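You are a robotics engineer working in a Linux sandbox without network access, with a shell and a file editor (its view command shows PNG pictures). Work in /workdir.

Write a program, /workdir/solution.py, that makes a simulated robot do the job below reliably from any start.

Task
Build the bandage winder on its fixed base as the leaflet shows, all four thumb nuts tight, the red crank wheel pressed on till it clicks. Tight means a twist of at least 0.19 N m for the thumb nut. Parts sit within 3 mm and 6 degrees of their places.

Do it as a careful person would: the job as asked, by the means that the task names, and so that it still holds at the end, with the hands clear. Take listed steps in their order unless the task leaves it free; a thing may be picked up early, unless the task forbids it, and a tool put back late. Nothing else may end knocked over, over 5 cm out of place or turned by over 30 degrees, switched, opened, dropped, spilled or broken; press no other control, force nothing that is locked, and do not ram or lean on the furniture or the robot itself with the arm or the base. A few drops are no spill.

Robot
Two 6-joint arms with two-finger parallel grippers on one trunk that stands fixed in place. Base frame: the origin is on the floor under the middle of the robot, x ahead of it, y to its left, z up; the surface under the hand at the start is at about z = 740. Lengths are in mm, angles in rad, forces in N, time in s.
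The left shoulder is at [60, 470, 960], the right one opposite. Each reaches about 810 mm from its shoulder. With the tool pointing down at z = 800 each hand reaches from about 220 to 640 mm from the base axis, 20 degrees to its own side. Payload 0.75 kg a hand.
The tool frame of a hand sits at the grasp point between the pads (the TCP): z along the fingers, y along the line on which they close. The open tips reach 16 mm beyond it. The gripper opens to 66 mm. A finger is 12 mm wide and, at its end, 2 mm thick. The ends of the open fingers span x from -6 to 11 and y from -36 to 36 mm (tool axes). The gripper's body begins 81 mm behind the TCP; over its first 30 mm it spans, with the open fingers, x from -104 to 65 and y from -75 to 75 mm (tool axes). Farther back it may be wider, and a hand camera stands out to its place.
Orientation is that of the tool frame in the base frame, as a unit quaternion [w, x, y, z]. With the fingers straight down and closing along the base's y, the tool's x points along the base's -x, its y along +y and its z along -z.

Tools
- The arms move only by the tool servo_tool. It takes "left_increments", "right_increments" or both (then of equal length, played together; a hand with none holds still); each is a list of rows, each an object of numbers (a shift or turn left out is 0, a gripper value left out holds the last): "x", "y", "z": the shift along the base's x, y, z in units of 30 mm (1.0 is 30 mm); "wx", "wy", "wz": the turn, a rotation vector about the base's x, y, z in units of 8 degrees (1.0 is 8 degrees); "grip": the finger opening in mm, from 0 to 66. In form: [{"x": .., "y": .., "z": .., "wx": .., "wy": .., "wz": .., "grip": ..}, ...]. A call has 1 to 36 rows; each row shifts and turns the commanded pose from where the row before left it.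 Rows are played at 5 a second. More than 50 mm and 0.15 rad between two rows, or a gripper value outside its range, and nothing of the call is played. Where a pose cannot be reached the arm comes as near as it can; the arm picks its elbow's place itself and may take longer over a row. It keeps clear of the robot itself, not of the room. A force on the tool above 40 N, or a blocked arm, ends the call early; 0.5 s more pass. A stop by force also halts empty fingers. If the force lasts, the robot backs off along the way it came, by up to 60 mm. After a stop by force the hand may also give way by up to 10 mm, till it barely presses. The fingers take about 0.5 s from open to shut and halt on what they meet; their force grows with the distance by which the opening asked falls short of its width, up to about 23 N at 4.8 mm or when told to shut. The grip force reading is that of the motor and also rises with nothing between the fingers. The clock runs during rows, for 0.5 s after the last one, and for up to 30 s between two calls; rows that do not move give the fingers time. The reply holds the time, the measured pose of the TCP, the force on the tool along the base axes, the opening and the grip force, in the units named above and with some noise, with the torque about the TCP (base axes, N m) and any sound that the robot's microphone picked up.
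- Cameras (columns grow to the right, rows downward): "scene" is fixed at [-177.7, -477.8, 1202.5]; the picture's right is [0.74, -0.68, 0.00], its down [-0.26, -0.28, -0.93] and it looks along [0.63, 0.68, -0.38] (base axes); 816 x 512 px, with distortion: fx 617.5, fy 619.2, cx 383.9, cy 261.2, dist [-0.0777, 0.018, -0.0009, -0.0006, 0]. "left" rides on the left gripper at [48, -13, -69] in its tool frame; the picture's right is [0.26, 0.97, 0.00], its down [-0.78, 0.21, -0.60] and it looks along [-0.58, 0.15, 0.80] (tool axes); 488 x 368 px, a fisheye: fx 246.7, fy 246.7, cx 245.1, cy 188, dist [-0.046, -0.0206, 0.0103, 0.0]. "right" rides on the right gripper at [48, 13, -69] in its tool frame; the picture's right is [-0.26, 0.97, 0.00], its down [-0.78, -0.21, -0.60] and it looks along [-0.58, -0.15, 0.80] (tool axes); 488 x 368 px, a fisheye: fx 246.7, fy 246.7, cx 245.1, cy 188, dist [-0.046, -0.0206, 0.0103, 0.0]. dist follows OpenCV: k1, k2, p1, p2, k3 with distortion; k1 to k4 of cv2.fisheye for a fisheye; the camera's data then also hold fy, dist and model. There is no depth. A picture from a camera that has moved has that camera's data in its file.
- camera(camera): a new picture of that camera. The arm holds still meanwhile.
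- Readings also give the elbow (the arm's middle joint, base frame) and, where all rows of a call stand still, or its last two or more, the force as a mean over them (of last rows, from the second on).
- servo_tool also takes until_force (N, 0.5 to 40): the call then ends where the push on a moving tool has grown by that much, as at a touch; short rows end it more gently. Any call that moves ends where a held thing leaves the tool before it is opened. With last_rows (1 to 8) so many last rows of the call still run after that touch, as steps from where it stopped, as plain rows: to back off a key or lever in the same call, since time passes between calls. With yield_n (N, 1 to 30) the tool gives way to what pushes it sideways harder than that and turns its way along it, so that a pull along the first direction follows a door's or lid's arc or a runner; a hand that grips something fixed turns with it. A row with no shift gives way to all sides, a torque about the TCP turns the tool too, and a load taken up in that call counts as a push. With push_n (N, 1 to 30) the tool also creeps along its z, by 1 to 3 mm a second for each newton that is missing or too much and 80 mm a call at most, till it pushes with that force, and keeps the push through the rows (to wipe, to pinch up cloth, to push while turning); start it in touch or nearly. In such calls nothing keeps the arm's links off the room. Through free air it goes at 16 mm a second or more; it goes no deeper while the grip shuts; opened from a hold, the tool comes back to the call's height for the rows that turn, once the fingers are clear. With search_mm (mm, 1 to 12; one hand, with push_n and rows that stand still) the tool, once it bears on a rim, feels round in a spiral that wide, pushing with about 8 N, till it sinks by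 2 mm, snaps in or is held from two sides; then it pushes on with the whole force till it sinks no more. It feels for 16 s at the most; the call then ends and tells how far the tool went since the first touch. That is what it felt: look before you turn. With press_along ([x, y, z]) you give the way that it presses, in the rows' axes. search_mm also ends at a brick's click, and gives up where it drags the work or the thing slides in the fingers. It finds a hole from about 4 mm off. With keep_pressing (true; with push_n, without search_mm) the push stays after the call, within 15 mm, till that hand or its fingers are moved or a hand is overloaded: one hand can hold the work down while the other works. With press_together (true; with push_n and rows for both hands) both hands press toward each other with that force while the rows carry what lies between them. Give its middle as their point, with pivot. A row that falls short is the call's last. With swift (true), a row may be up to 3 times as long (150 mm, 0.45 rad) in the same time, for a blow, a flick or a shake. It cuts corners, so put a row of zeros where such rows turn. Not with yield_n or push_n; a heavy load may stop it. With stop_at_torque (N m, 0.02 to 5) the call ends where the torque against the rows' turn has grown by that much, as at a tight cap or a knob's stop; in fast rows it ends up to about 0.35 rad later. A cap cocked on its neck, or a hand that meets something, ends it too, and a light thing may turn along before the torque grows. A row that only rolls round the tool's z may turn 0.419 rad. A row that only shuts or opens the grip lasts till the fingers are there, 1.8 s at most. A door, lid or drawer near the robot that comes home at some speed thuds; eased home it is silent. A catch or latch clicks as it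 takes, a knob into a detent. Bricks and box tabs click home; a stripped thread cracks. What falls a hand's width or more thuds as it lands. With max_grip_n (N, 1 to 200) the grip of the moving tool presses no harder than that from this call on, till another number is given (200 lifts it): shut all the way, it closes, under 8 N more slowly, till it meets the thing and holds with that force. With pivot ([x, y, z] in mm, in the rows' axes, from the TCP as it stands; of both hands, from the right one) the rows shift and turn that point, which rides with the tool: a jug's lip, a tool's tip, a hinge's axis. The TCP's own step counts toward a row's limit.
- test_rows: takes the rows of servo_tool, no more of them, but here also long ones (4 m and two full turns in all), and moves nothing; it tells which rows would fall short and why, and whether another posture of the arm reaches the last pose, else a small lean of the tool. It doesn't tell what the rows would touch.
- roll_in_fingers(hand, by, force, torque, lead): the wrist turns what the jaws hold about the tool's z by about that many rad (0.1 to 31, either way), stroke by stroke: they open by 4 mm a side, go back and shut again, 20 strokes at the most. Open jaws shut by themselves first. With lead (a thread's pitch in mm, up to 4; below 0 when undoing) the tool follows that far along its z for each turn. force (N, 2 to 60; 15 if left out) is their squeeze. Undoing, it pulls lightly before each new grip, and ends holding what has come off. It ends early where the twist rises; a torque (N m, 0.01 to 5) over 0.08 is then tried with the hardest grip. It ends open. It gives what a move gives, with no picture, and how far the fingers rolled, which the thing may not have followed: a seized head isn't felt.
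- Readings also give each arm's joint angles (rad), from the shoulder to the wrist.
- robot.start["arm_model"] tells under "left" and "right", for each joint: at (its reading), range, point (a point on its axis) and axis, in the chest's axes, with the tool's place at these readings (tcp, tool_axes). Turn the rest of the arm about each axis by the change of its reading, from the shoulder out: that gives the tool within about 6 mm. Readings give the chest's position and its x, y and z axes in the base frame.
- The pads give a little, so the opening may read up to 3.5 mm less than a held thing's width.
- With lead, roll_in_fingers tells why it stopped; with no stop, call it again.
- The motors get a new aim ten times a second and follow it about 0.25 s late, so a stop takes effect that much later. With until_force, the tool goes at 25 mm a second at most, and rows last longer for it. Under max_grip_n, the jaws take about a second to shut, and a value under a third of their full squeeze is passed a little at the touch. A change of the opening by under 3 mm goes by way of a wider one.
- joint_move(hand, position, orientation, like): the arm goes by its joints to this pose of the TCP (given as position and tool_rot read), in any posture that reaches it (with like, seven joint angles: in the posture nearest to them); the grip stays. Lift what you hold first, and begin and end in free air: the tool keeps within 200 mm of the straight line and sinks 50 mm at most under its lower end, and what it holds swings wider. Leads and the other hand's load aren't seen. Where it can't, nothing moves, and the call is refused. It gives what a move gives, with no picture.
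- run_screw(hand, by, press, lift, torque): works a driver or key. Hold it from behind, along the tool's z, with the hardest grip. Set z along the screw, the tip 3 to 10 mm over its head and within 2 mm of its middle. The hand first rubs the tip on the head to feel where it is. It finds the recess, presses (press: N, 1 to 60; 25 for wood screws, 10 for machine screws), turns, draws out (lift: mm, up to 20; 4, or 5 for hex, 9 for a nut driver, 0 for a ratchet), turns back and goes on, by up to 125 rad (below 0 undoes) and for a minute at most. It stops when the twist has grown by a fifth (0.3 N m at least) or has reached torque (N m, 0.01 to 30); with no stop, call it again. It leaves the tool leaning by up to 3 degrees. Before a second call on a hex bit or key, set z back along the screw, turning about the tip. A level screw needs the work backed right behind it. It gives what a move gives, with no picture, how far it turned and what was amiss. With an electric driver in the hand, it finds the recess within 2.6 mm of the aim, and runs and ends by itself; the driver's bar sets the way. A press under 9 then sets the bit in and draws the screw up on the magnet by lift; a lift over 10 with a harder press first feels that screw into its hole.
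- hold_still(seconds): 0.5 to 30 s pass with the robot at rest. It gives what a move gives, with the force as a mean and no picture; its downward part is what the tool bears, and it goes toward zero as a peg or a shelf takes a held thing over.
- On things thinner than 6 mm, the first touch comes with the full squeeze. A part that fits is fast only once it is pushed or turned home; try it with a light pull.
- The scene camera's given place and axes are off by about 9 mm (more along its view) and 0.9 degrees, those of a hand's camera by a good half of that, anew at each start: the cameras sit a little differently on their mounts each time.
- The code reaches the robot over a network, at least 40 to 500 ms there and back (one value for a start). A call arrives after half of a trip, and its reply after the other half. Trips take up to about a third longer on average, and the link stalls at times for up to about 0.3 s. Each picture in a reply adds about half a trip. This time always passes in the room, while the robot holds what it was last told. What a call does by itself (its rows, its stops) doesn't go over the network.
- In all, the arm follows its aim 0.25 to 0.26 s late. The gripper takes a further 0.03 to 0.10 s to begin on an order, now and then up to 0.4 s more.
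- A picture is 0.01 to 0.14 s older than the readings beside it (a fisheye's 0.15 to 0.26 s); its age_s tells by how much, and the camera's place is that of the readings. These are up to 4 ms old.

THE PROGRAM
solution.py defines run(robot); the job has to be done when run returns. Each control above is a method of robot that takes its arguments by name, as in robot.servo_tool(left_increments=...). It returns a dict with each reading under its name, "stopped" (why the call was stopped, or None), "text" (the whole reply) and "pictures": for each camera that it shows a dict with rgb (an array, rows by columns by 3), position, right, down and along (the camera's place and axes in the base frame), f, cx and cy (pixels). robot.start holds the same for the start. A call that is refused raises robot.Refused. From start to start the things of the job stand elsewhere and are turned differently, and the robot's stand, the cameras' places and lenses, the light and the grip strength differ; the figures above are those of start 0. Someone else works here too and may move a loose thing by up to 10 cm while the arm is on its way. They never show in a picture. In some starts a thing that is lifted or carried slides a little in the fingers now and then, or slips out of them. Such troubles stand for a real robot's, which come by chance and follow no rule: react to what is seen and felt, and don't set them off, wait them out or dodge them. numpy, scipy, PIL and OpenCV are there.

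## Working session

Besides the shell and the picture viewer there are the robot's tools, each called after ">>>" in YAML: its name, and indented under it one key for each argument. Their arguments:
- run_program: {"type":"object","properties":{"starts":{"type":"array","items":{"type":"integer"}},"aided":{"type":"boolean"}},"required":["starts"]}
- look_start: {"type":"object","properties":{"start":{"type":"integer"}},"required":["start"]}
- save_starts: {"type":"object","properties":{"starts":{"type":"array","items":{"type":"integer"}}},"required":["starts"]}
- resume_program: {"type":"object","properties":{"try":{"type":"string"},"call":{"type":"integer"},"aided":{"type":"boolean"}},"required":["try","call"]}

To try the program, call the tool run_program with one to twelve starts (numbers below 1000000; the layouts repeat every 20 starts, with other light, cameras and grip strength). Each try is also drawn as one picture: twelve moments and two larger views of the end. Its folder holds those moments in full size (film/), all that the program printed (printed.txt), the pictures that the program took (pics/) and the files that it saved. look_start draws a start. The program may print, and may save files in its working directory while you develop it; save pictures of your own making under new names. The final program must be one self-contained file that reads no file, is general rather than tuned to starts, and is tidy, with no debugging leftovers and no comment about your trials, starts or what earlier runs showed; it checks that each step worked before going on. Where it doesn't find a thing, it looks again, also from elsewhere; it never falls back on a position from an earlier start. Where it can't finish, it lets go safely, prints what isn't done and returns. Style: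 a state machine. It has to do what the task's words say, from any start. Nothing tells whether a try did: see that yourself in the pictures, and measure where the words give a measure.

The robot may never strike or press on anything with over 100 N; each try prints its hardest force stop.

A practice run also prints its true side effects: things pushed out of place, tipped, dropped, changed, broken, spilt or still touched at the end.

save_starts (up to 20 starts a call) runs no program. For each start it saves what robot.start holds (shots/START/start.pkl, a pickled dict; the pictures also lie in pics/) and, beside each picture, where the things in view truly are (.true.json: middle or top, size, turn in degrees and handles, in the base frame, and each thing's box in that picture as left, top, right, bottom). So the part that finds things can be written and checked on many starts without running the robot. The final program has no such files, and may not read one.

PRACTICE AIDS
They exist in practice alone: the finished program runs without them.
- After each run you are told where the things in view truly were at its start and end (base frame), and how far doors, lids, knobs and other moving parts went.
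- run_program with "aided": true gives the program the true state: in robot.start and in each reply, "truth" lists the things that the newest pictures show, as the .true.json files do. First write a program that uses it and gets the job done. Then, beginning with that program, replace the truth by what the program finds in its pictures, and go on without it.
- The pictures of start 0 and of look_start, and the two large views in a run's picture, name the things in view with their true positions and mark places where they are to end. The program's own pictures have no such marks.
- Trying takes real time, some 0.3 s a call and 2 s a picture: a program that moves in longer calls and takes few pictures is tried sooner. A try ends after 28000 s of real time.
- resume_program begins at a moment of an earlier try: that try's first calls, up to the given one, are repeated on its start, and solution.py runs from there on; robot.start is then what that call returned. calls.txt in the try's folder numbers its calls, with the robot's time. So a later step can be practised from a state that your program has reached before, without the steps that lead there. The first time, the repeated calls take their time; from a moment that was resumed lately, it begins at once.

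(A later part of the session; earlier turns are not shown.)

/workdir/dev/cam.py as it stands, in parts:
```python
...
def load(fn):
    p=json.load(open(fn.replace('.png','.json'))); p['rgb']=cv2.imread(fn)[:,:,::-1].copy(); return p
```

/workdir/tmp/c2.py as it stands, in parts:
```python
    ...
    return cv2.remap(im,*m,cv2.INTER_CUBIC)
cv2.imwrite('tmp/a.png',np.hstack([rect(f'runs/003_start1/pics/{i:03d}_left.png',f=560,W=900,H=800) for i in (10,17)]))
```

```bash
cd /workdir; head -48 runs/004_start0/printed.txt | cut -c1-110; ls runs/004_start0/pics | grep png | tr '\n' ' '; cat > dev/mont.py <<'E'
import sys,glob,cv2,numpy as np
# usage: mont.py run cam from to cols scale
run,cam,a,b,cols,sc=sys.argv[1],sys.argv[2],int(sys.argv[3]),int(sys.argv[4]),int(sys.argv[5]),float(sys.argv[6])
fs=[f for f in sorted(glob.glob(f'runs/{run}*/pics/*_{cam}.png')) if a<=int(f.split('/')[-1].split('_')[0])<=b]
ims=[]
for f in fs:
    im=cv2.imread(f); im=(255*(im/255.)**0.75).astype(np.uint8); im=cv2.resize(im,None,fx=sc,fy=sc,interpolation=cv2.INTER_CUBIC if sc>1 else cv2.INTER_AREA)
    cv2.putText(im,f.split('/')[-1][:-4],(3,16),0,0.5,(0,255,255),1); ims.append(im)
while len(ims)%cols: ims.append(np.zeros_like(ims[0]))
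cv2.imwrite('tmp/a.png',np.vstack([np.hstack(ims[j:j+cols]) for j in range(0,len(ims),cols)]))
E
python3 dev/mont.py 004 left 40 72 3 1.3
```

```text
go right [ 330 -250  950] err [-1.2  1.4  1.8] [-0.1  0.8  0. ] F [6.1, 4.0, 0.4] t 2.2 None [] 1.3
go left [420 200 950] err [-4.5  3.2  1.7] [ 0.3  0.3 -0.2] F [-5.0, 5.7, -0.4] t 4.5 None [] 1.5
(0, 0, 0) [416.4, 202.9, 951.4] [-5.6, 4.3, -0.7] [-0.003, 0.002, 1.0, 0.003] 5.3
(0, 0, 0) [416.5, 202.7, 951.5] [-5.2, 4.1, -1.2] [-0.002, 0.002, 1.0, 0.003] 6.1
(1, 0, 0) [416.8, 202.1, 950.8] [-4.8, 3.4, 0.4] [-0.002, 0.002, 1.0, 0.003] 7.0
(1, 0, 0) [417.7, 201.9, 950.4] [-6.0, 4.7, -0.4] [-0.001, 0.002, 1.0, 0.003] 7.8
(1, 0, 0) [419.1, 201.5, 950.4] [-6.3, 4.5, -1.1] [-0.001, 0.002, 1.0, 0.003] 8.6
(1, 0, 0) [419.5, 201.4, 950.4] [-6.8, 4.5, -1.1] [-0.001, 0.002, 1.0, 0.003] 9.4
(1, 0, 0) [421.1, 200.3, 949.9] [-6.1, 5.1, -0.7] [0.0, 0.002, 1.0, 0.002] 10.2
(1, 0, 0) [421.7, 201.0, 950.0] [-6.8, 4.7, -1.5] [0.0, 0.002, 1.0, 0.002] 11.0
(-1, 0, 0) [421.9, 201.0, 950.2] [-6.1, 3.4, -1.5] [0.0, 0.002, 1.0, 0.002] 11.9
(-1, 0, 0) [422.0, 201.0, 950.2] [-1.9, 1.8, 0.4] [0.0, 0.002, 1.0, 0.002] 12.7
(-1, 0, 0) [422.0, 201.0, 950.1] [-1.1, 0.4, 0.7] [0.0, 0.002, 1.0, 0.002] 13.5
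(-1, 0, 0) [422.0, 201.0, 950.0] [1.6, -1.6, 1.4] [0.0, 0.002, 1.0, 0.003] 14.3
(-1, 0, 0) [421.3, 201.2, 949.3] [3.0, -2.9, 2.4] [-0.001, 0.002, 1.0, 0.003] 15.2
(-1, 0, 0) [421.1, 200.9, 948.9] [3.1, -2.1, 1.6] [-0.001, 0.002, 1.0, 0.003] 16.0
(-1, 0, 0) [419.3, 201.1, 946.8] [3.5, -3.2, 1.9] [-0.003, 0.002, 1.0, 0.004] 16.8
(-1, 0, 0) [417.9, 201.0, 945.0] [3.8, -2.5, 1.9] [-0.004, 0.002, 1.0, 0.005] 17.7
(0, 1, 0) [416.9, 201.7, 943.3] [4.8, -3.9, 1.1] [-0.005, 0.002, 1.0, 0.006] 18.5
(0, 1, 0) [416.8, 201.8, 943.2] [6.2, -3.7, 1.5] [-0.005, 0.002, 1.0, 0.006] 19.4
(0, 1, 0) [416.0, 202.4, 941.7] [4.5, -4.3, 1.5] [-0.006, 0.002, 1.0, 0.007] 20.2
(0, 1, 0) [416.1, 202.8, 941.6] [4.2, -4.1, 0.7] [-0.006, 0.002, 1.0, 0.007] 21.0
(0, 1, 0) [416.2, 203.6, 941.2] [5.8, -5.0, 0.3] [-0.007, 0.002, 1.0, 0.008] 21.9
(0, 1, 0) [416.4, 205.3, 940.4] [6.2, -4.5, 0.2] [-0.008, 0.002, 1.0, 0.009] 22.7
(0, -1, 0) [416.3, 205.4, 940.4] [6.4, -4.2, 0.8] [-0.008, 0.002, 1.0, 0.009] 23.5
(0, -1, 0) [416.2, 205.5, 940.4] [4.1, -3.0, -0.4] [-0.008, 0.002, 1.0, 0.009] 24.3
(0, -1, 0) [415.8, 204.7, 940.7] [1.9, -1.9, -0.2] [-0.008, 0.002, 1.0, 0.009] 25.1
(0, -1, 0) [415.6, 204.4, 940.8] [2.6, 0.1, -0.3] [-0.008, 0.002, 1.0, 0.009] 25.9
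(0, -1, 0) [415.7, 204.3, 940.9] [-1.7, 1.6, -2.5] [-0.008, 0.002, 1.0, 0.009] 26.8
(0, -1, 0) [415.9, 202.9, 942.3] [-3.8, 3.6, -2.4] [-0.006, 0.002, 1.0, 0.007] 27.6
(0, -1, 0) [416.1, 201.3, 943.8] [-4.1, 3.2, -3.5] [-0.004, 0.003, 1.0, 0.006] 28.4
(0, -1, 0) [416.2, 201.2, 944.0] [-2.8, 2.9, -2.4] [-0.004, 0.003, 1.0, 0.006] 29.2
(0, 0, 1) [416.4, 200.7, 945.2] [-5.1, 2.5, -2.5] [-0.004, 0.003, 1.0, 0.006] 30.0
(0, 0, 1) [416.2, 200.8, 945.4] [-2.5, 2.1, -2.6] [-0.004, 0.003, 1.0, 0.006] 30.9
(0, 0, 1) [416.2, 200.7, 945.6] [-2.9, 2.2, -2.1] [-0.004, 0.003, 1.0, 0.006] 31.7
(0, 0, 1) [415.8, 201.2, 945.9] [-2.2, 2.9, -2.0] [-0.006, 0.003, 1.0, 0.007] 32.5
(0, 0, 1) [415.9, 201.2, 946.8] [-2.9, 3.1, -2.4] [-0.006, 0.003, 1.0, 0.007] 33.3
(0, 0, 1) [415.1, 200.6, 947.2] [-3.1, 3.1, -2.6] [-0.007, 0.003, 1.0, 0.008] 34.1
(0, 0, -1) [415.4, 200.2, 947.9] [-2.2, 2.0, -2.6] [-0.006, 0.003, 1.0, 0.008] 35.0
(0, 0, -1) [415.5, 200.1, 948.1] [-2.6, 1.1, -1.3] [-0.006, 0.003, 1.0, 0.008] 35.8
(0, 0, -1) [415.9, 199.8, 948.2] [1.3, -2.2, 0.8] [-0.004, 0.003, 1.0, 0.006] 36.6
(0, 0, -1) [416.2, 199.5, 948.2] [0.3, -0.8, 1.6] [-0.003, 0.003, 1.0, 0.006] 37.4
(0, 0, -1) [417.0, 198.9, 948.1] [3.5, -2.9, 2.2] [-0.003, 0.003, 1.0, 0.004] 38.3
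(0, 0, -1) [417.3, 198.7, 948.0] [1.4, -1.1, 2.2] [-0.002, 0.003, 1.0, 0.004] 39.1
(0, 0, -1) [417.7, 198.5, 947.9] [1.1, -1.2, 1.1] [-0.001, 0.003, 1.0, 0.003] 39.9
(0, 0, -1) [418.0, 198.2, 947.8] [1.4, 0.6, 1.3] [0.0, 0.002, 1.0, 0.003] 40.7
go left [470 170 950] err [-5.1  1.  -0.2] [ 0.2 -0.2  0.2] F [-7.8, 4.4, -2.0] t 41.8 None [] 0.8
go left [470 170 880] err [ 4.3 -1.4  4.3] [-0.5 -0.3 -0.3] F [1.2, -1.3, 1.9] t 43.1 None [] 1.1
000_left.png 000_right.png 000_scene.png 055_left.png 057_left.png 060_left.png 062_left.png 064_left.png 067_left.png 069_left.png 071_left.png 074_left.png 077_left.png 079_left.png 082_left.png 084_left.png 086_left.png 089_left.png 091_left.png 095_left.png 097_left.png 100_left.png 102_left.png 105_left.png 109_left.png 112_left.png 114_left.png 118_left.png 120_left.png 122_left.png 124_left.png 126_left.png 129_left.png 131_left.png 133_left.png 135_left.png 139_right.png 143_right.png 148_right.png 153_right.png 157_right.png 162_right.png 166_right.png 171_right.png 174_right.png 
```

View /workdir/tmp/a.png

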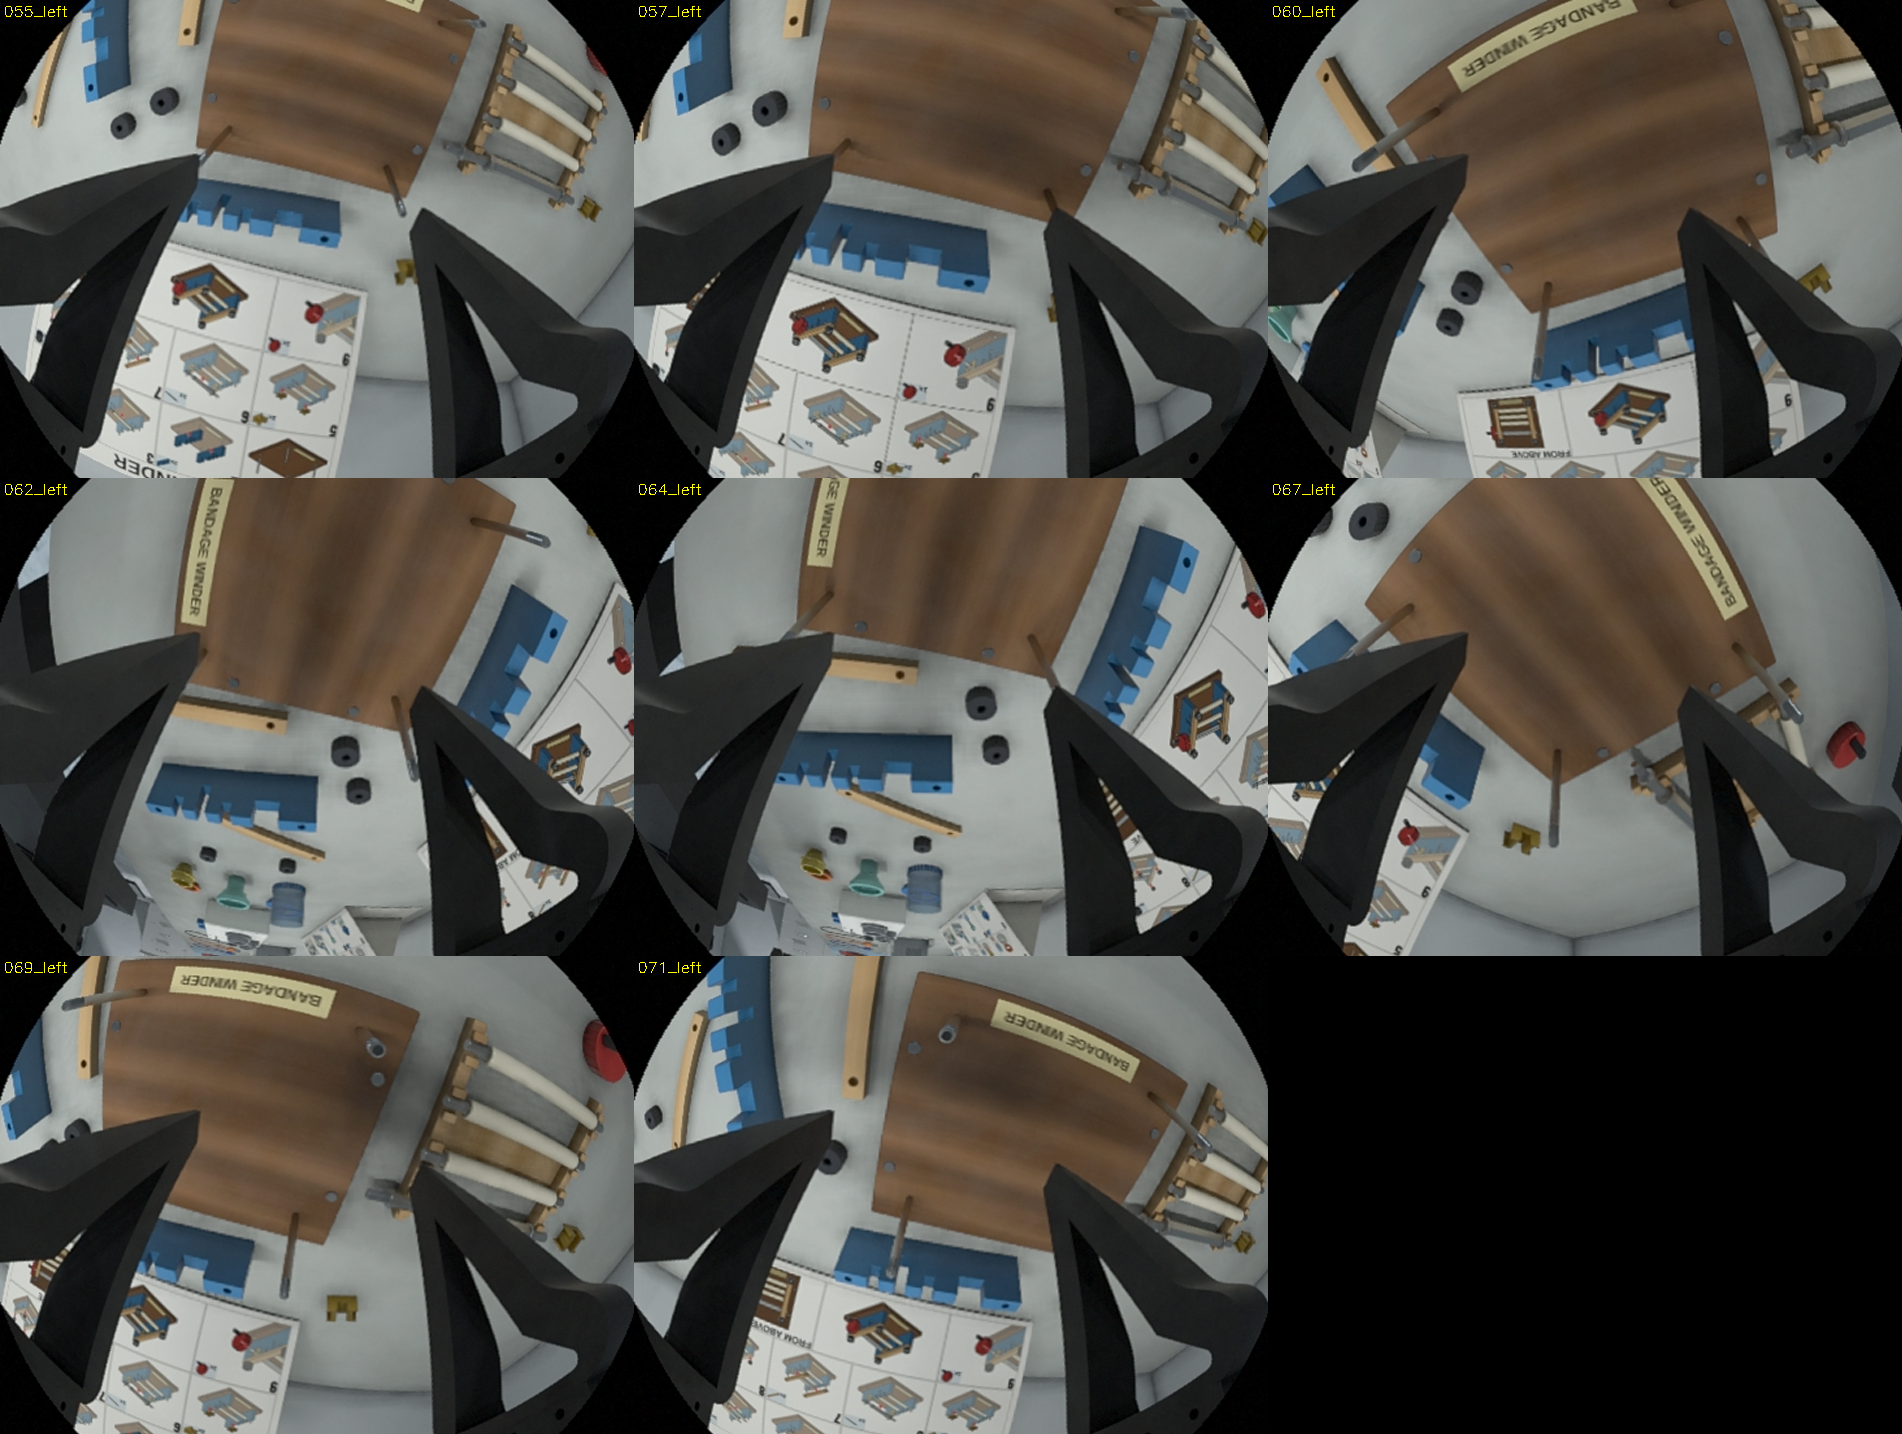

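```bash
cd /workdir; cat > dev/crop.py <<'E'
import sys,glob,cv2,numpy as np
# usage: crop.py run cols size  name:cx:cy:half ...
run,cols,S=sys.argv[1],int(sys.argv[2]),int(sys.argv[3]); ims=[]
for a in sys.argv[4:]:
    n,cx,cy,h=a.split(':'); cx,cy,h=int(cx),int(cy),int(h)
    f=[f for f in glob.glob(f'runs/{run}*/pics/{n}*.png')][0]
    im=cv2.imread(f); im=(255*(im/255.)**0.7).astype(np.uint8)
    s=S/(2*h); im=cv2.warpAffine(im,np.array([[s,0,-(cx-h)*s],[0,s,-(cy-h)*s]]),(S,S),flags=cv2.INTER_CUBIC)
    cv2.putText(im,a,(3,16),0,0.5,(0,255,255),1); ims.append(im)
while len(ims)%cols: ims.append(np.zeros_like(ims[0]))
cv2.imwrite('tmp/a.png',np.vstack([np.hstack(ims[j:j+cols]) for j in range(0,len(ims),cols)]))
E
python3 dev/mont.py 004 left 73 114 4 0.9
```

```text
(no output)
```

View /workdir/tmp/a.png

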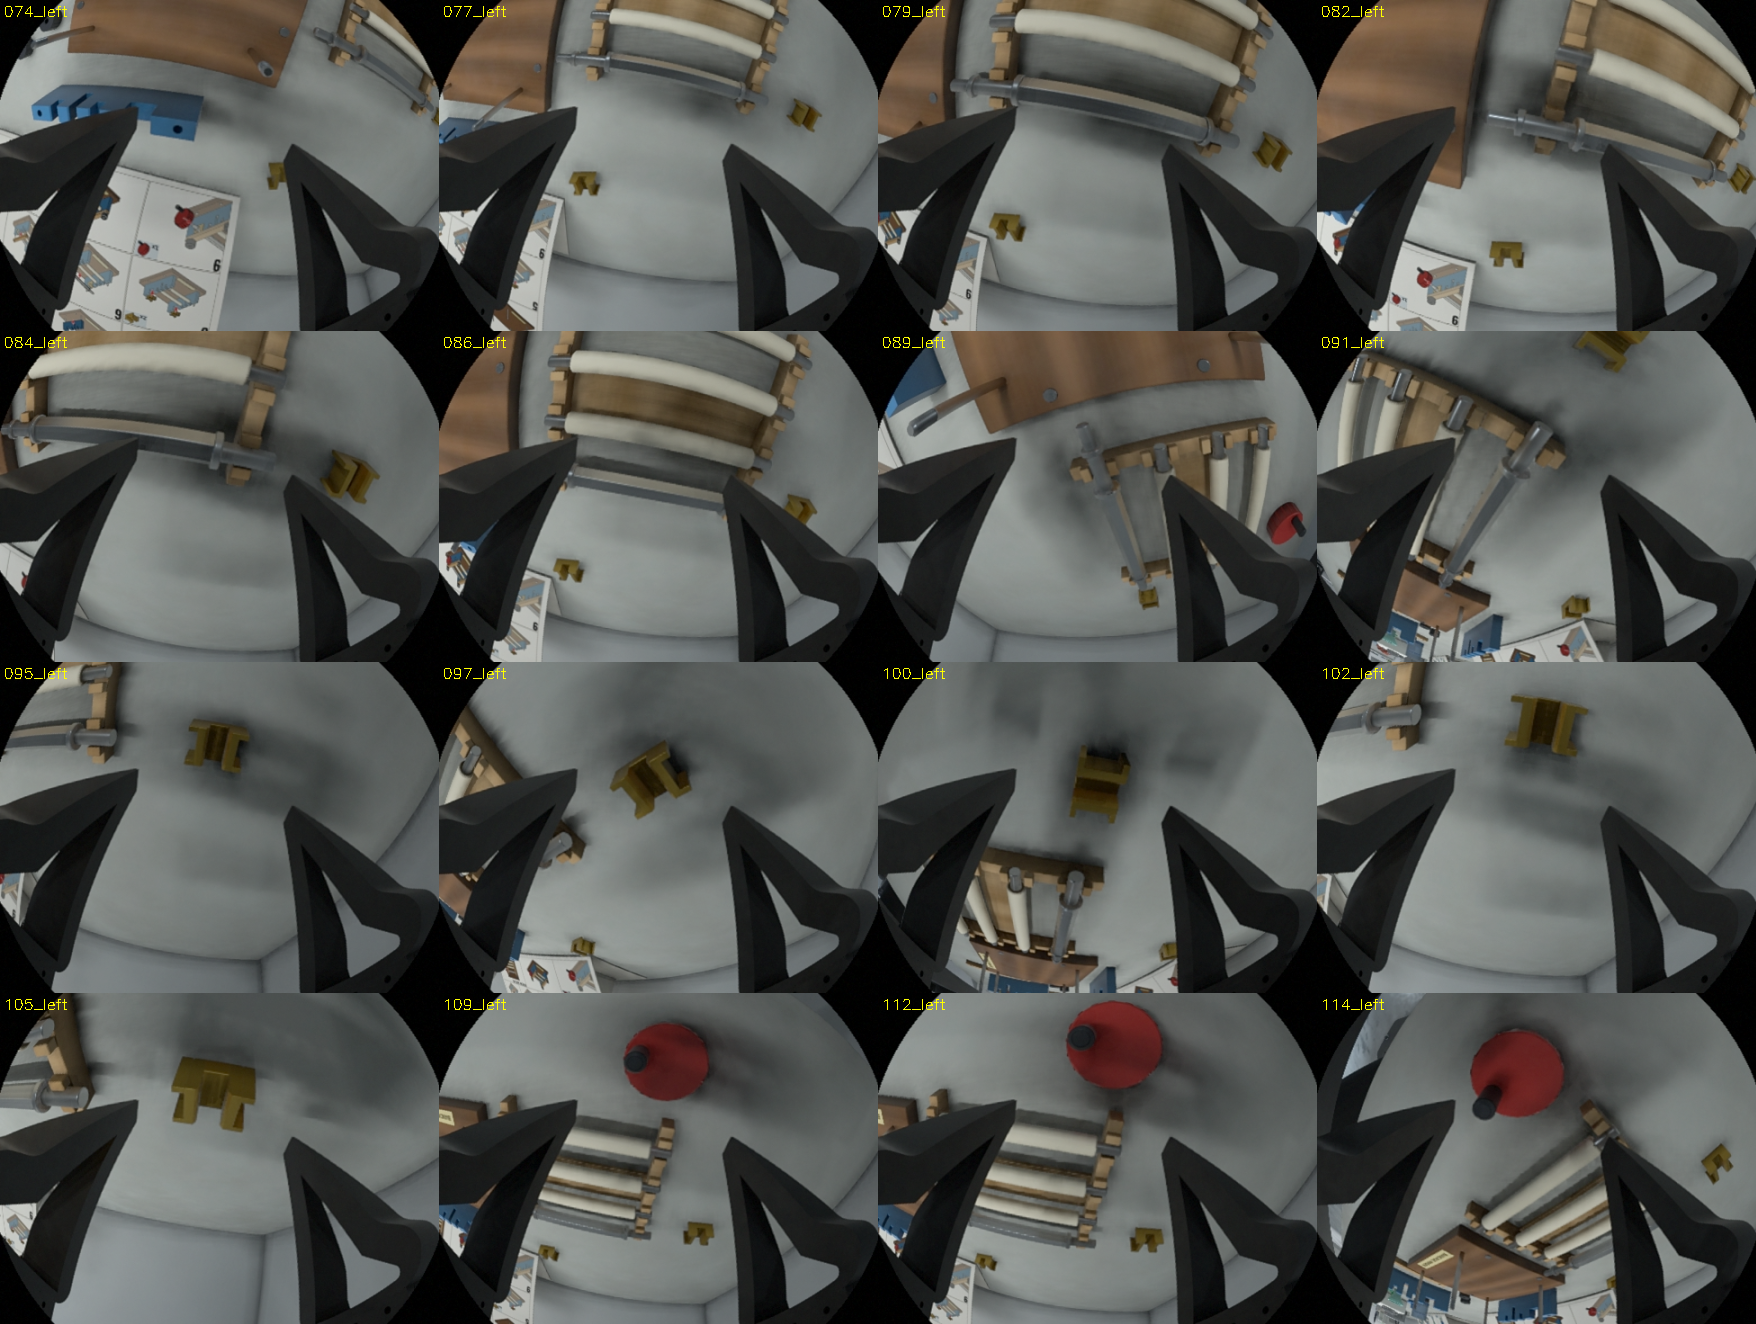

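```bash
cd /workdir; python3 dev/crop.py 004 3 520 082:250:140:70 089:240:150:70 084:255:135:60 097:235:135:55 102:250:70:55 105:240:110:55 100:245:135:55 112:262:60:65 114:225:95:65; cp tmp/a.png tmp/b.png;  python3 dev/mont.py 004 right 139 180 3 1.1
```

```text
(no output)
```

View /workdir/tmp/b.png

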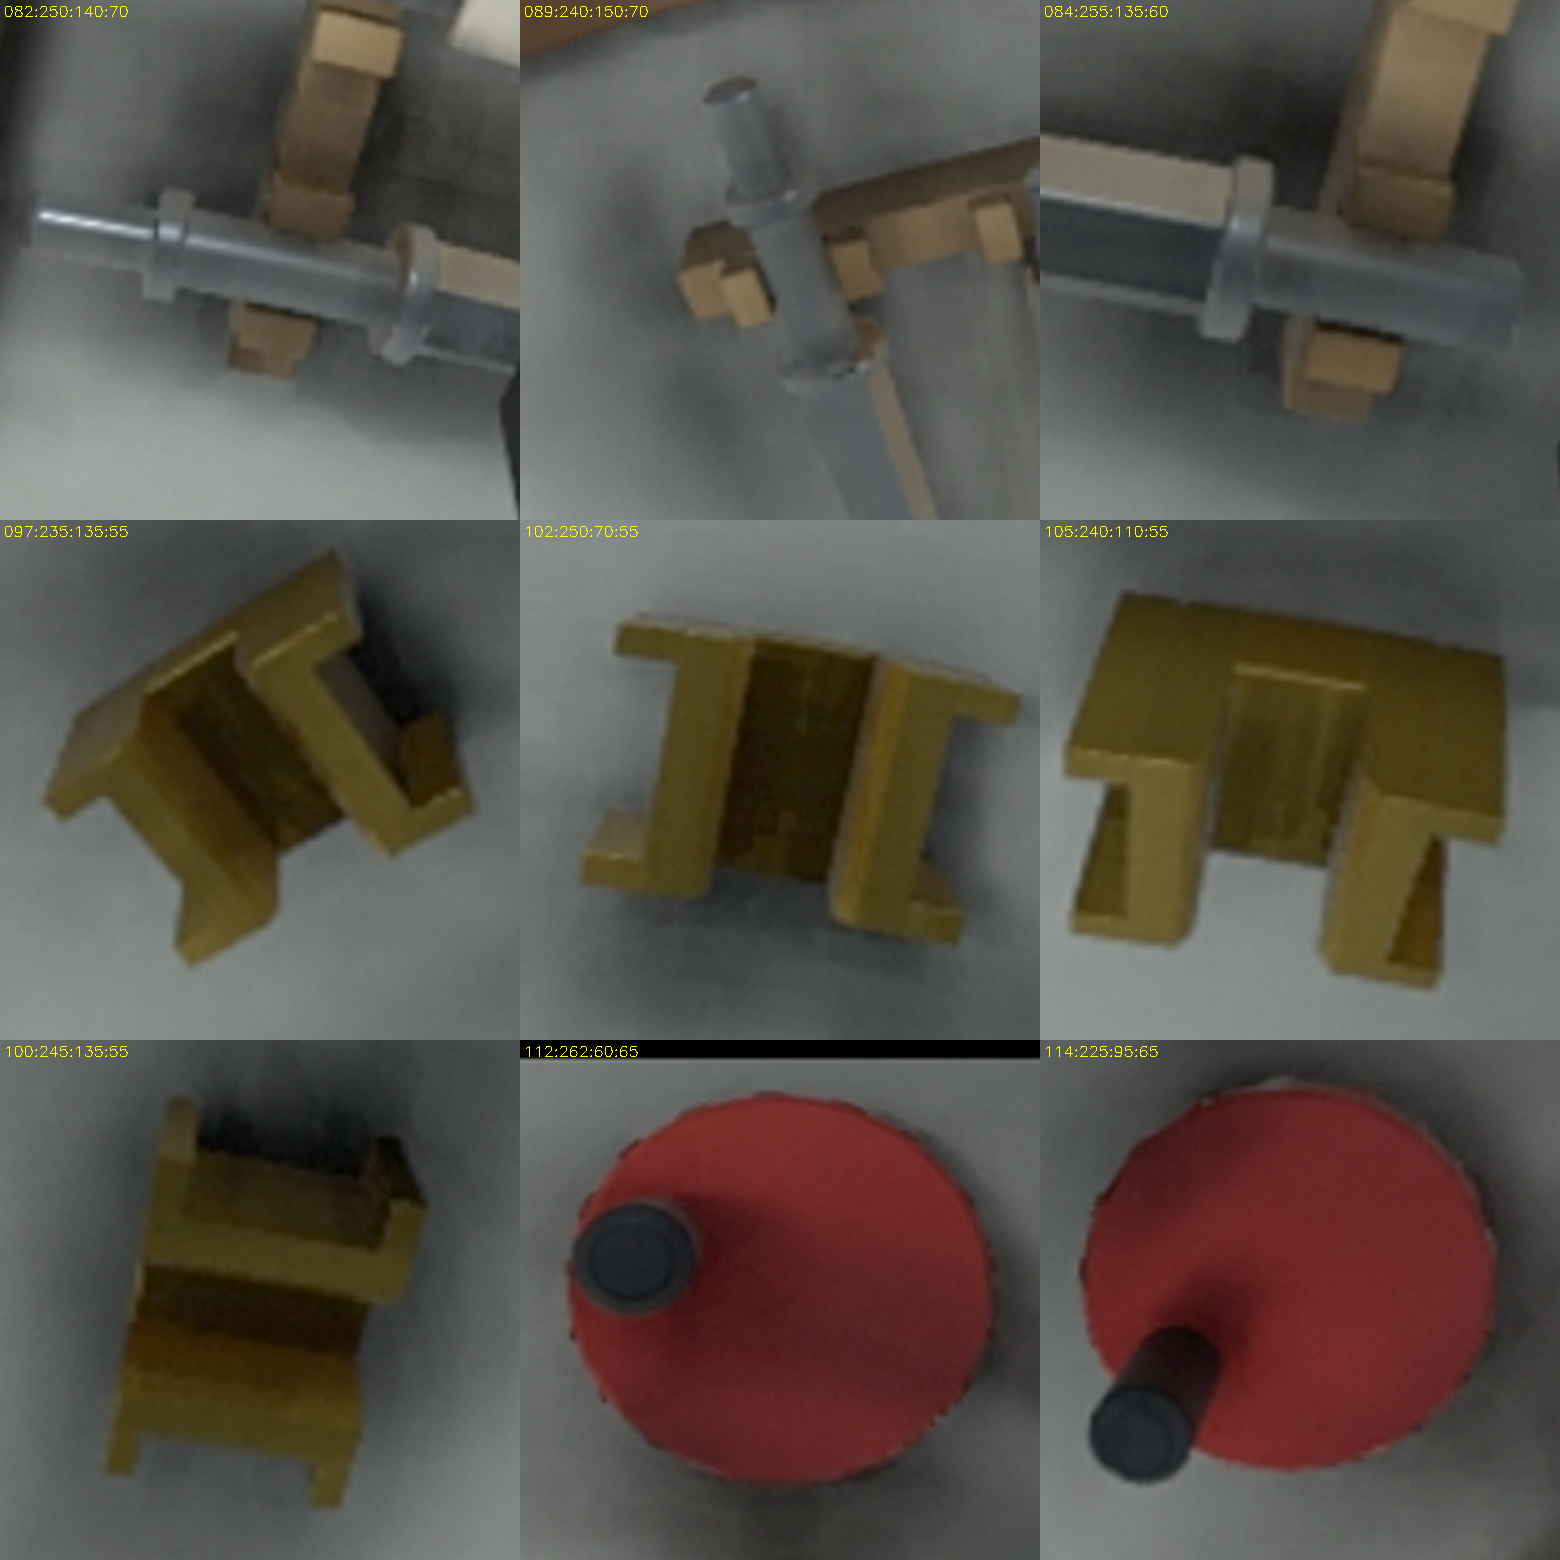

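View /workdir/tmp/a.png

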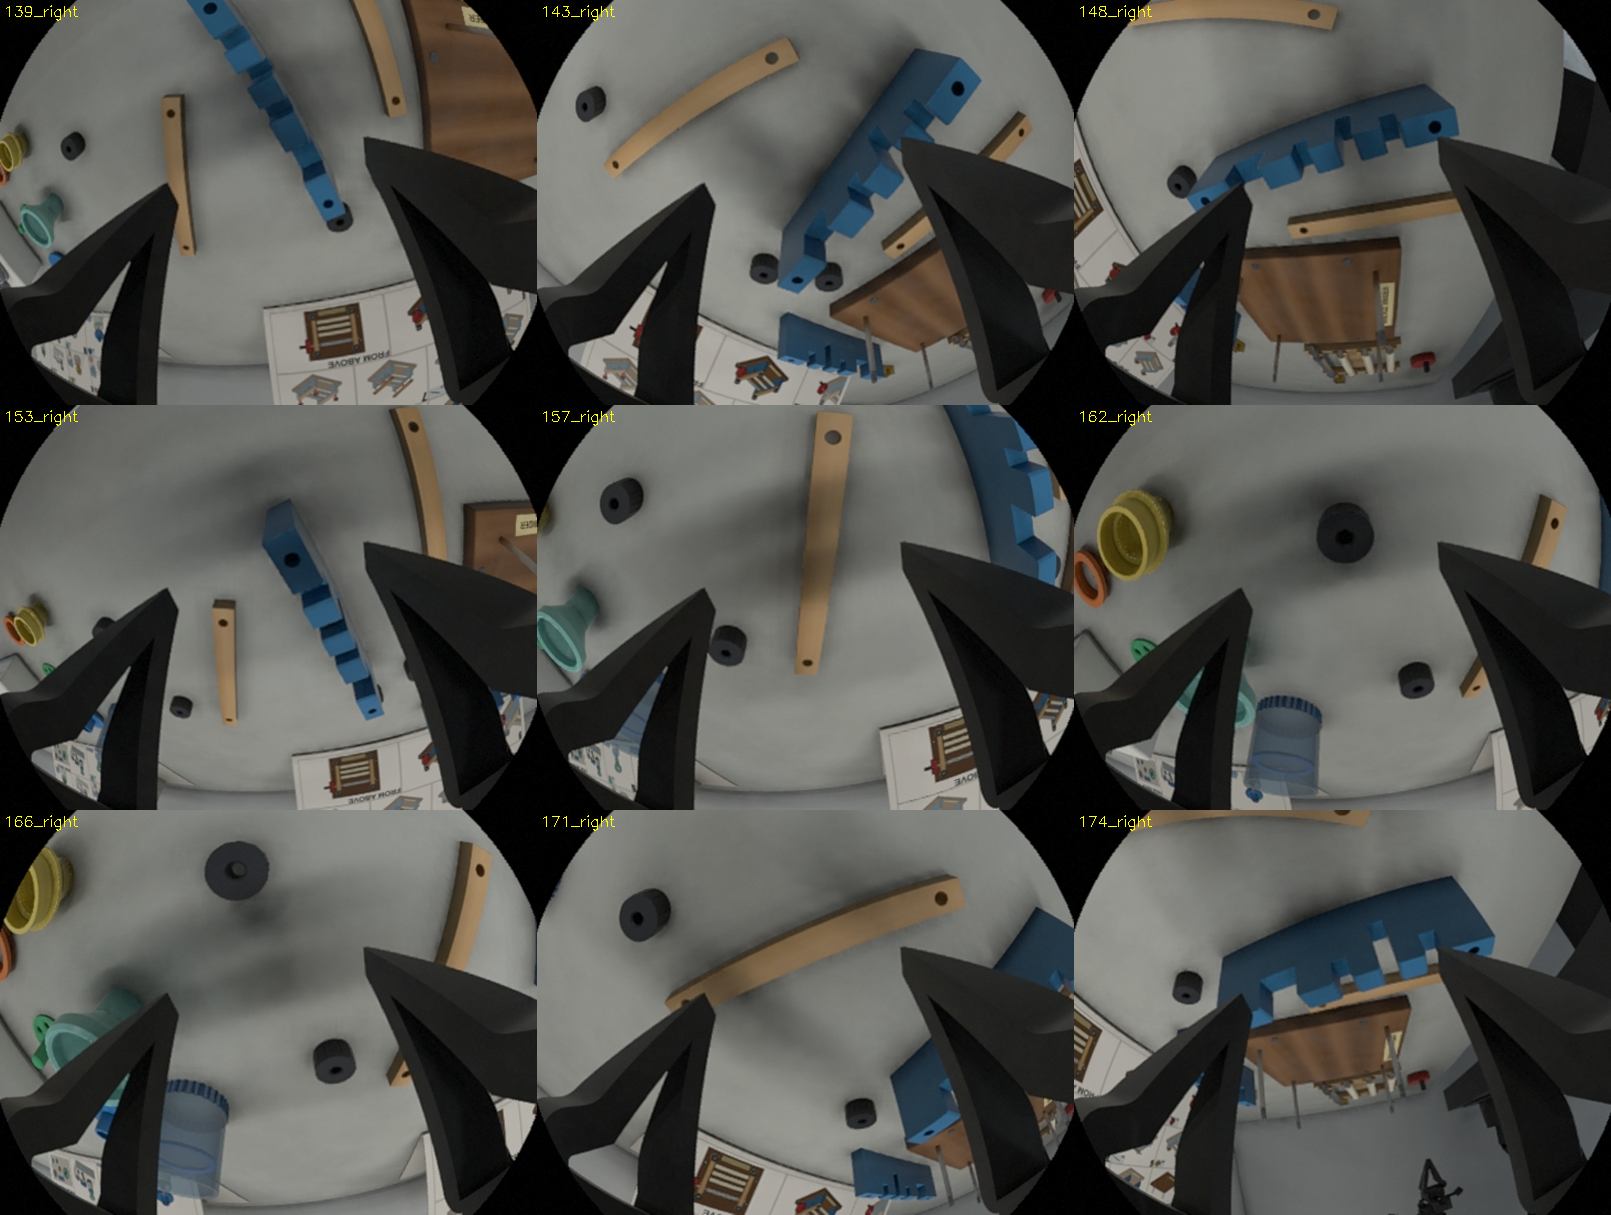

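```bash
cd /workdir; cat > tmp/c4.py <<'E'
import sys; sys.path.insert(0,'dev')
from cam import *
tiles=[]
for i in range(20):
    d=pickle.load(open(f'shots/{i}/start.pkl','rb')); T=np.zeros((300,300,3),np.uint8)+255
    for c in ('left','right'):
        im=cv2.GaussianBlur(d['pictures'][c]['rgb'].astype(np.float32),(0,0),0.8)
        v=im.mean(2); sat=(im.max(2)-im.min(2))/(im.max(2)+1)
        m=(v>np.percentile(v,55))&(v<np.percentile(v,90))&(sat<0.3)
        w=np.median(im[m],0)
        fin=np.median(im[200:215,20:90].reshape(-1,3),0) if c=='left' else np.median(im[200:215,400:470].reshape(-1,3),0)
        print(i,c,w.round(),fin.round(),end=' | ')
        n=im/w+0.03; a=np.log(n[...,0]/n[...,1]); b=np.log(n[...,2]/n[...,1])
        g=cv2.morphologyEx(im,cv2.MORPH_GRADIENT,np.ones((3,3))).max(2)
        k=(v>15)&(g<25)
        x=np.clip(150+a[k]*100,0,299).astype(int); y=np.clip(150-b[k]*100,0,299).astype(int)
        T[y,x]=np.clip(im[k]/w*200,0,255)[:,::-1]
    print()
    for q in range(0,300,50): T[q,::4]=0; T[::4,q]=0
    tiles.append(T[50:])
cv2.imwrite('tmp/a.png',np.vstack([np.hstack(tiles[j:j+5]) for j in range(0,20,5)]))
E
python3 tmp/c4.py
```

```text
0 left [110. 116. 115.] [14. 15. 15.] | 0 right [93. 94. 90.] [12. 13. 12.] | 
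1 left [138. 135. 126.] [20. 19. 18.] | 1 right [129. 122. 115.] [21. 20. 19.] | 
2 left [88. 94. 91.] [10. 11. 11.] | 2 right [146. 156. 154.] [27. 30. 30.] | 
3 left [117. 119. 116.] [22. 22. 23.] | 3 right [164. 169. 163.] [146. 149. 143.] | 
4 left [118. 125. 124.] [14. 15. 15.] | 4 right [118. 125. 121.] [16. 17. 17.] | 
5 left [117. 123. 122.] [16. 17. 17.] | 5 right [140. 140. 136.] [19. 20. 21.] | 
6 left [117. 126. 125.] [15. 16. 16.] | 6 right [128. 137. 137.] [19. 21. 21.] | 
7 left [124. 136. 143.] [15. 18. 19.] | 7 right [139. 143. 143.] [18. 19. 20.] | 
8 left [121. 132. 142.] [16. 19. 21.] | 8 right [132. 155. 166.] [63. 44. 45.] | 
9 left [103. 113. 114.] [14. 17. 18.] | 9 right [114. 122. 122.] [16. 18. 19.] | 
10 left [127. 133. 133.] [15. 17. 18.] | 10 right [164. 164. 152.] [119. 119. 110.] | 
11 left [99. 97. 91.] [13. 12. 11.] | 11 right [129. 132. 123.] [20. 21. 20.] | 
12 left [141. 150. 156.] [23. 25. 27.] | 12 right [136. 145. 149.] [21. 24. 25.] | 
13 left [140. 144. 143.] [21. 22. 21.] | 13 right [165. 168. 162.] [30. 30. 29.] | 
14 left [122. 120. 114.] [15. 14. 13.] | 14 right [139. 152. 154.] [18. 21. 22.] | 
15 left [128. 139. 138.] [19. 22. 22.] | 15 right [138. 141. 136.] [22. 23. 22.] | 
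16 left [112. 116. 114.] [15. 16. 15.] | 16 right [138. 142. 139.] [19. 19. 19.] | 
17 left [123. 121. 114.] [17. 17. 16.] | 17 right [96. 96. 88.] [14. 13. 12.] | 
18 left [104. 107. 107.] [13. 13. 13.] | 18 right [149. 157. 160.] [20. 22. 23.] | 
19 left [124. 123. 113.] [17. 17. 15.] | 19 right [138. 143. 134.] [22. 23. 22.] | 
```

View /workdir/tmp/a.png

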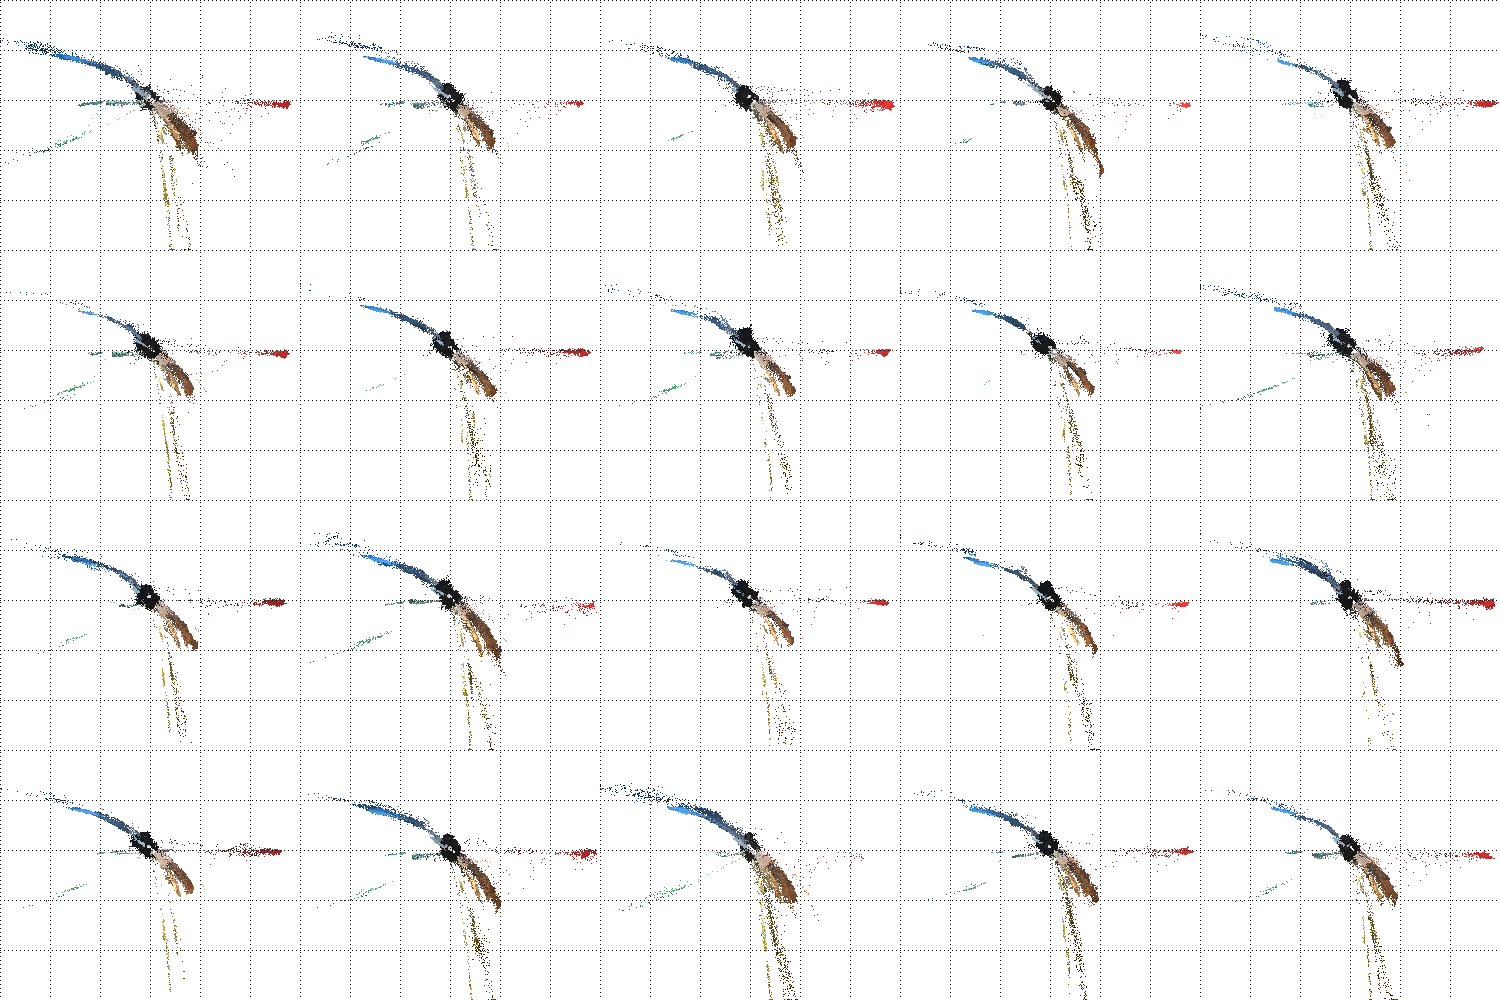

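```bash
cd /workdir; grep -E '^[0-9]+ [0-9]' runs/004_start0/printed.txt | tr '\n' ';'; cat > tmp/c5.py <<'E'
import sys; sys.path.insert(0,'dev')
from cam import *
ims=[load(f'runs/004_start0/pics/{n}_left.png')['rgb'] for n in (118,124,131,135)]
ims+=[pickle.load(open(f'shots/{i}/start.pkl','rb'))['pictures']['right']['rgb'] for i in (3,8,10,13)]
ims=[(255*(im[:,:,::-1]/255.)**0.55).astype(np.uint8) for im in ims]
cv2.imwrite('tmp/a.png',np.vstack([np.hstack(ims[:4]),np.hstack(ims[4:])]))
E
python3 tmp/c5.py
```

```text
66 66.0;50 49.9;40 40.1;30 30.1;25 24.8;20 20.0;16 16.2;10 9.8;0 0.1;
```

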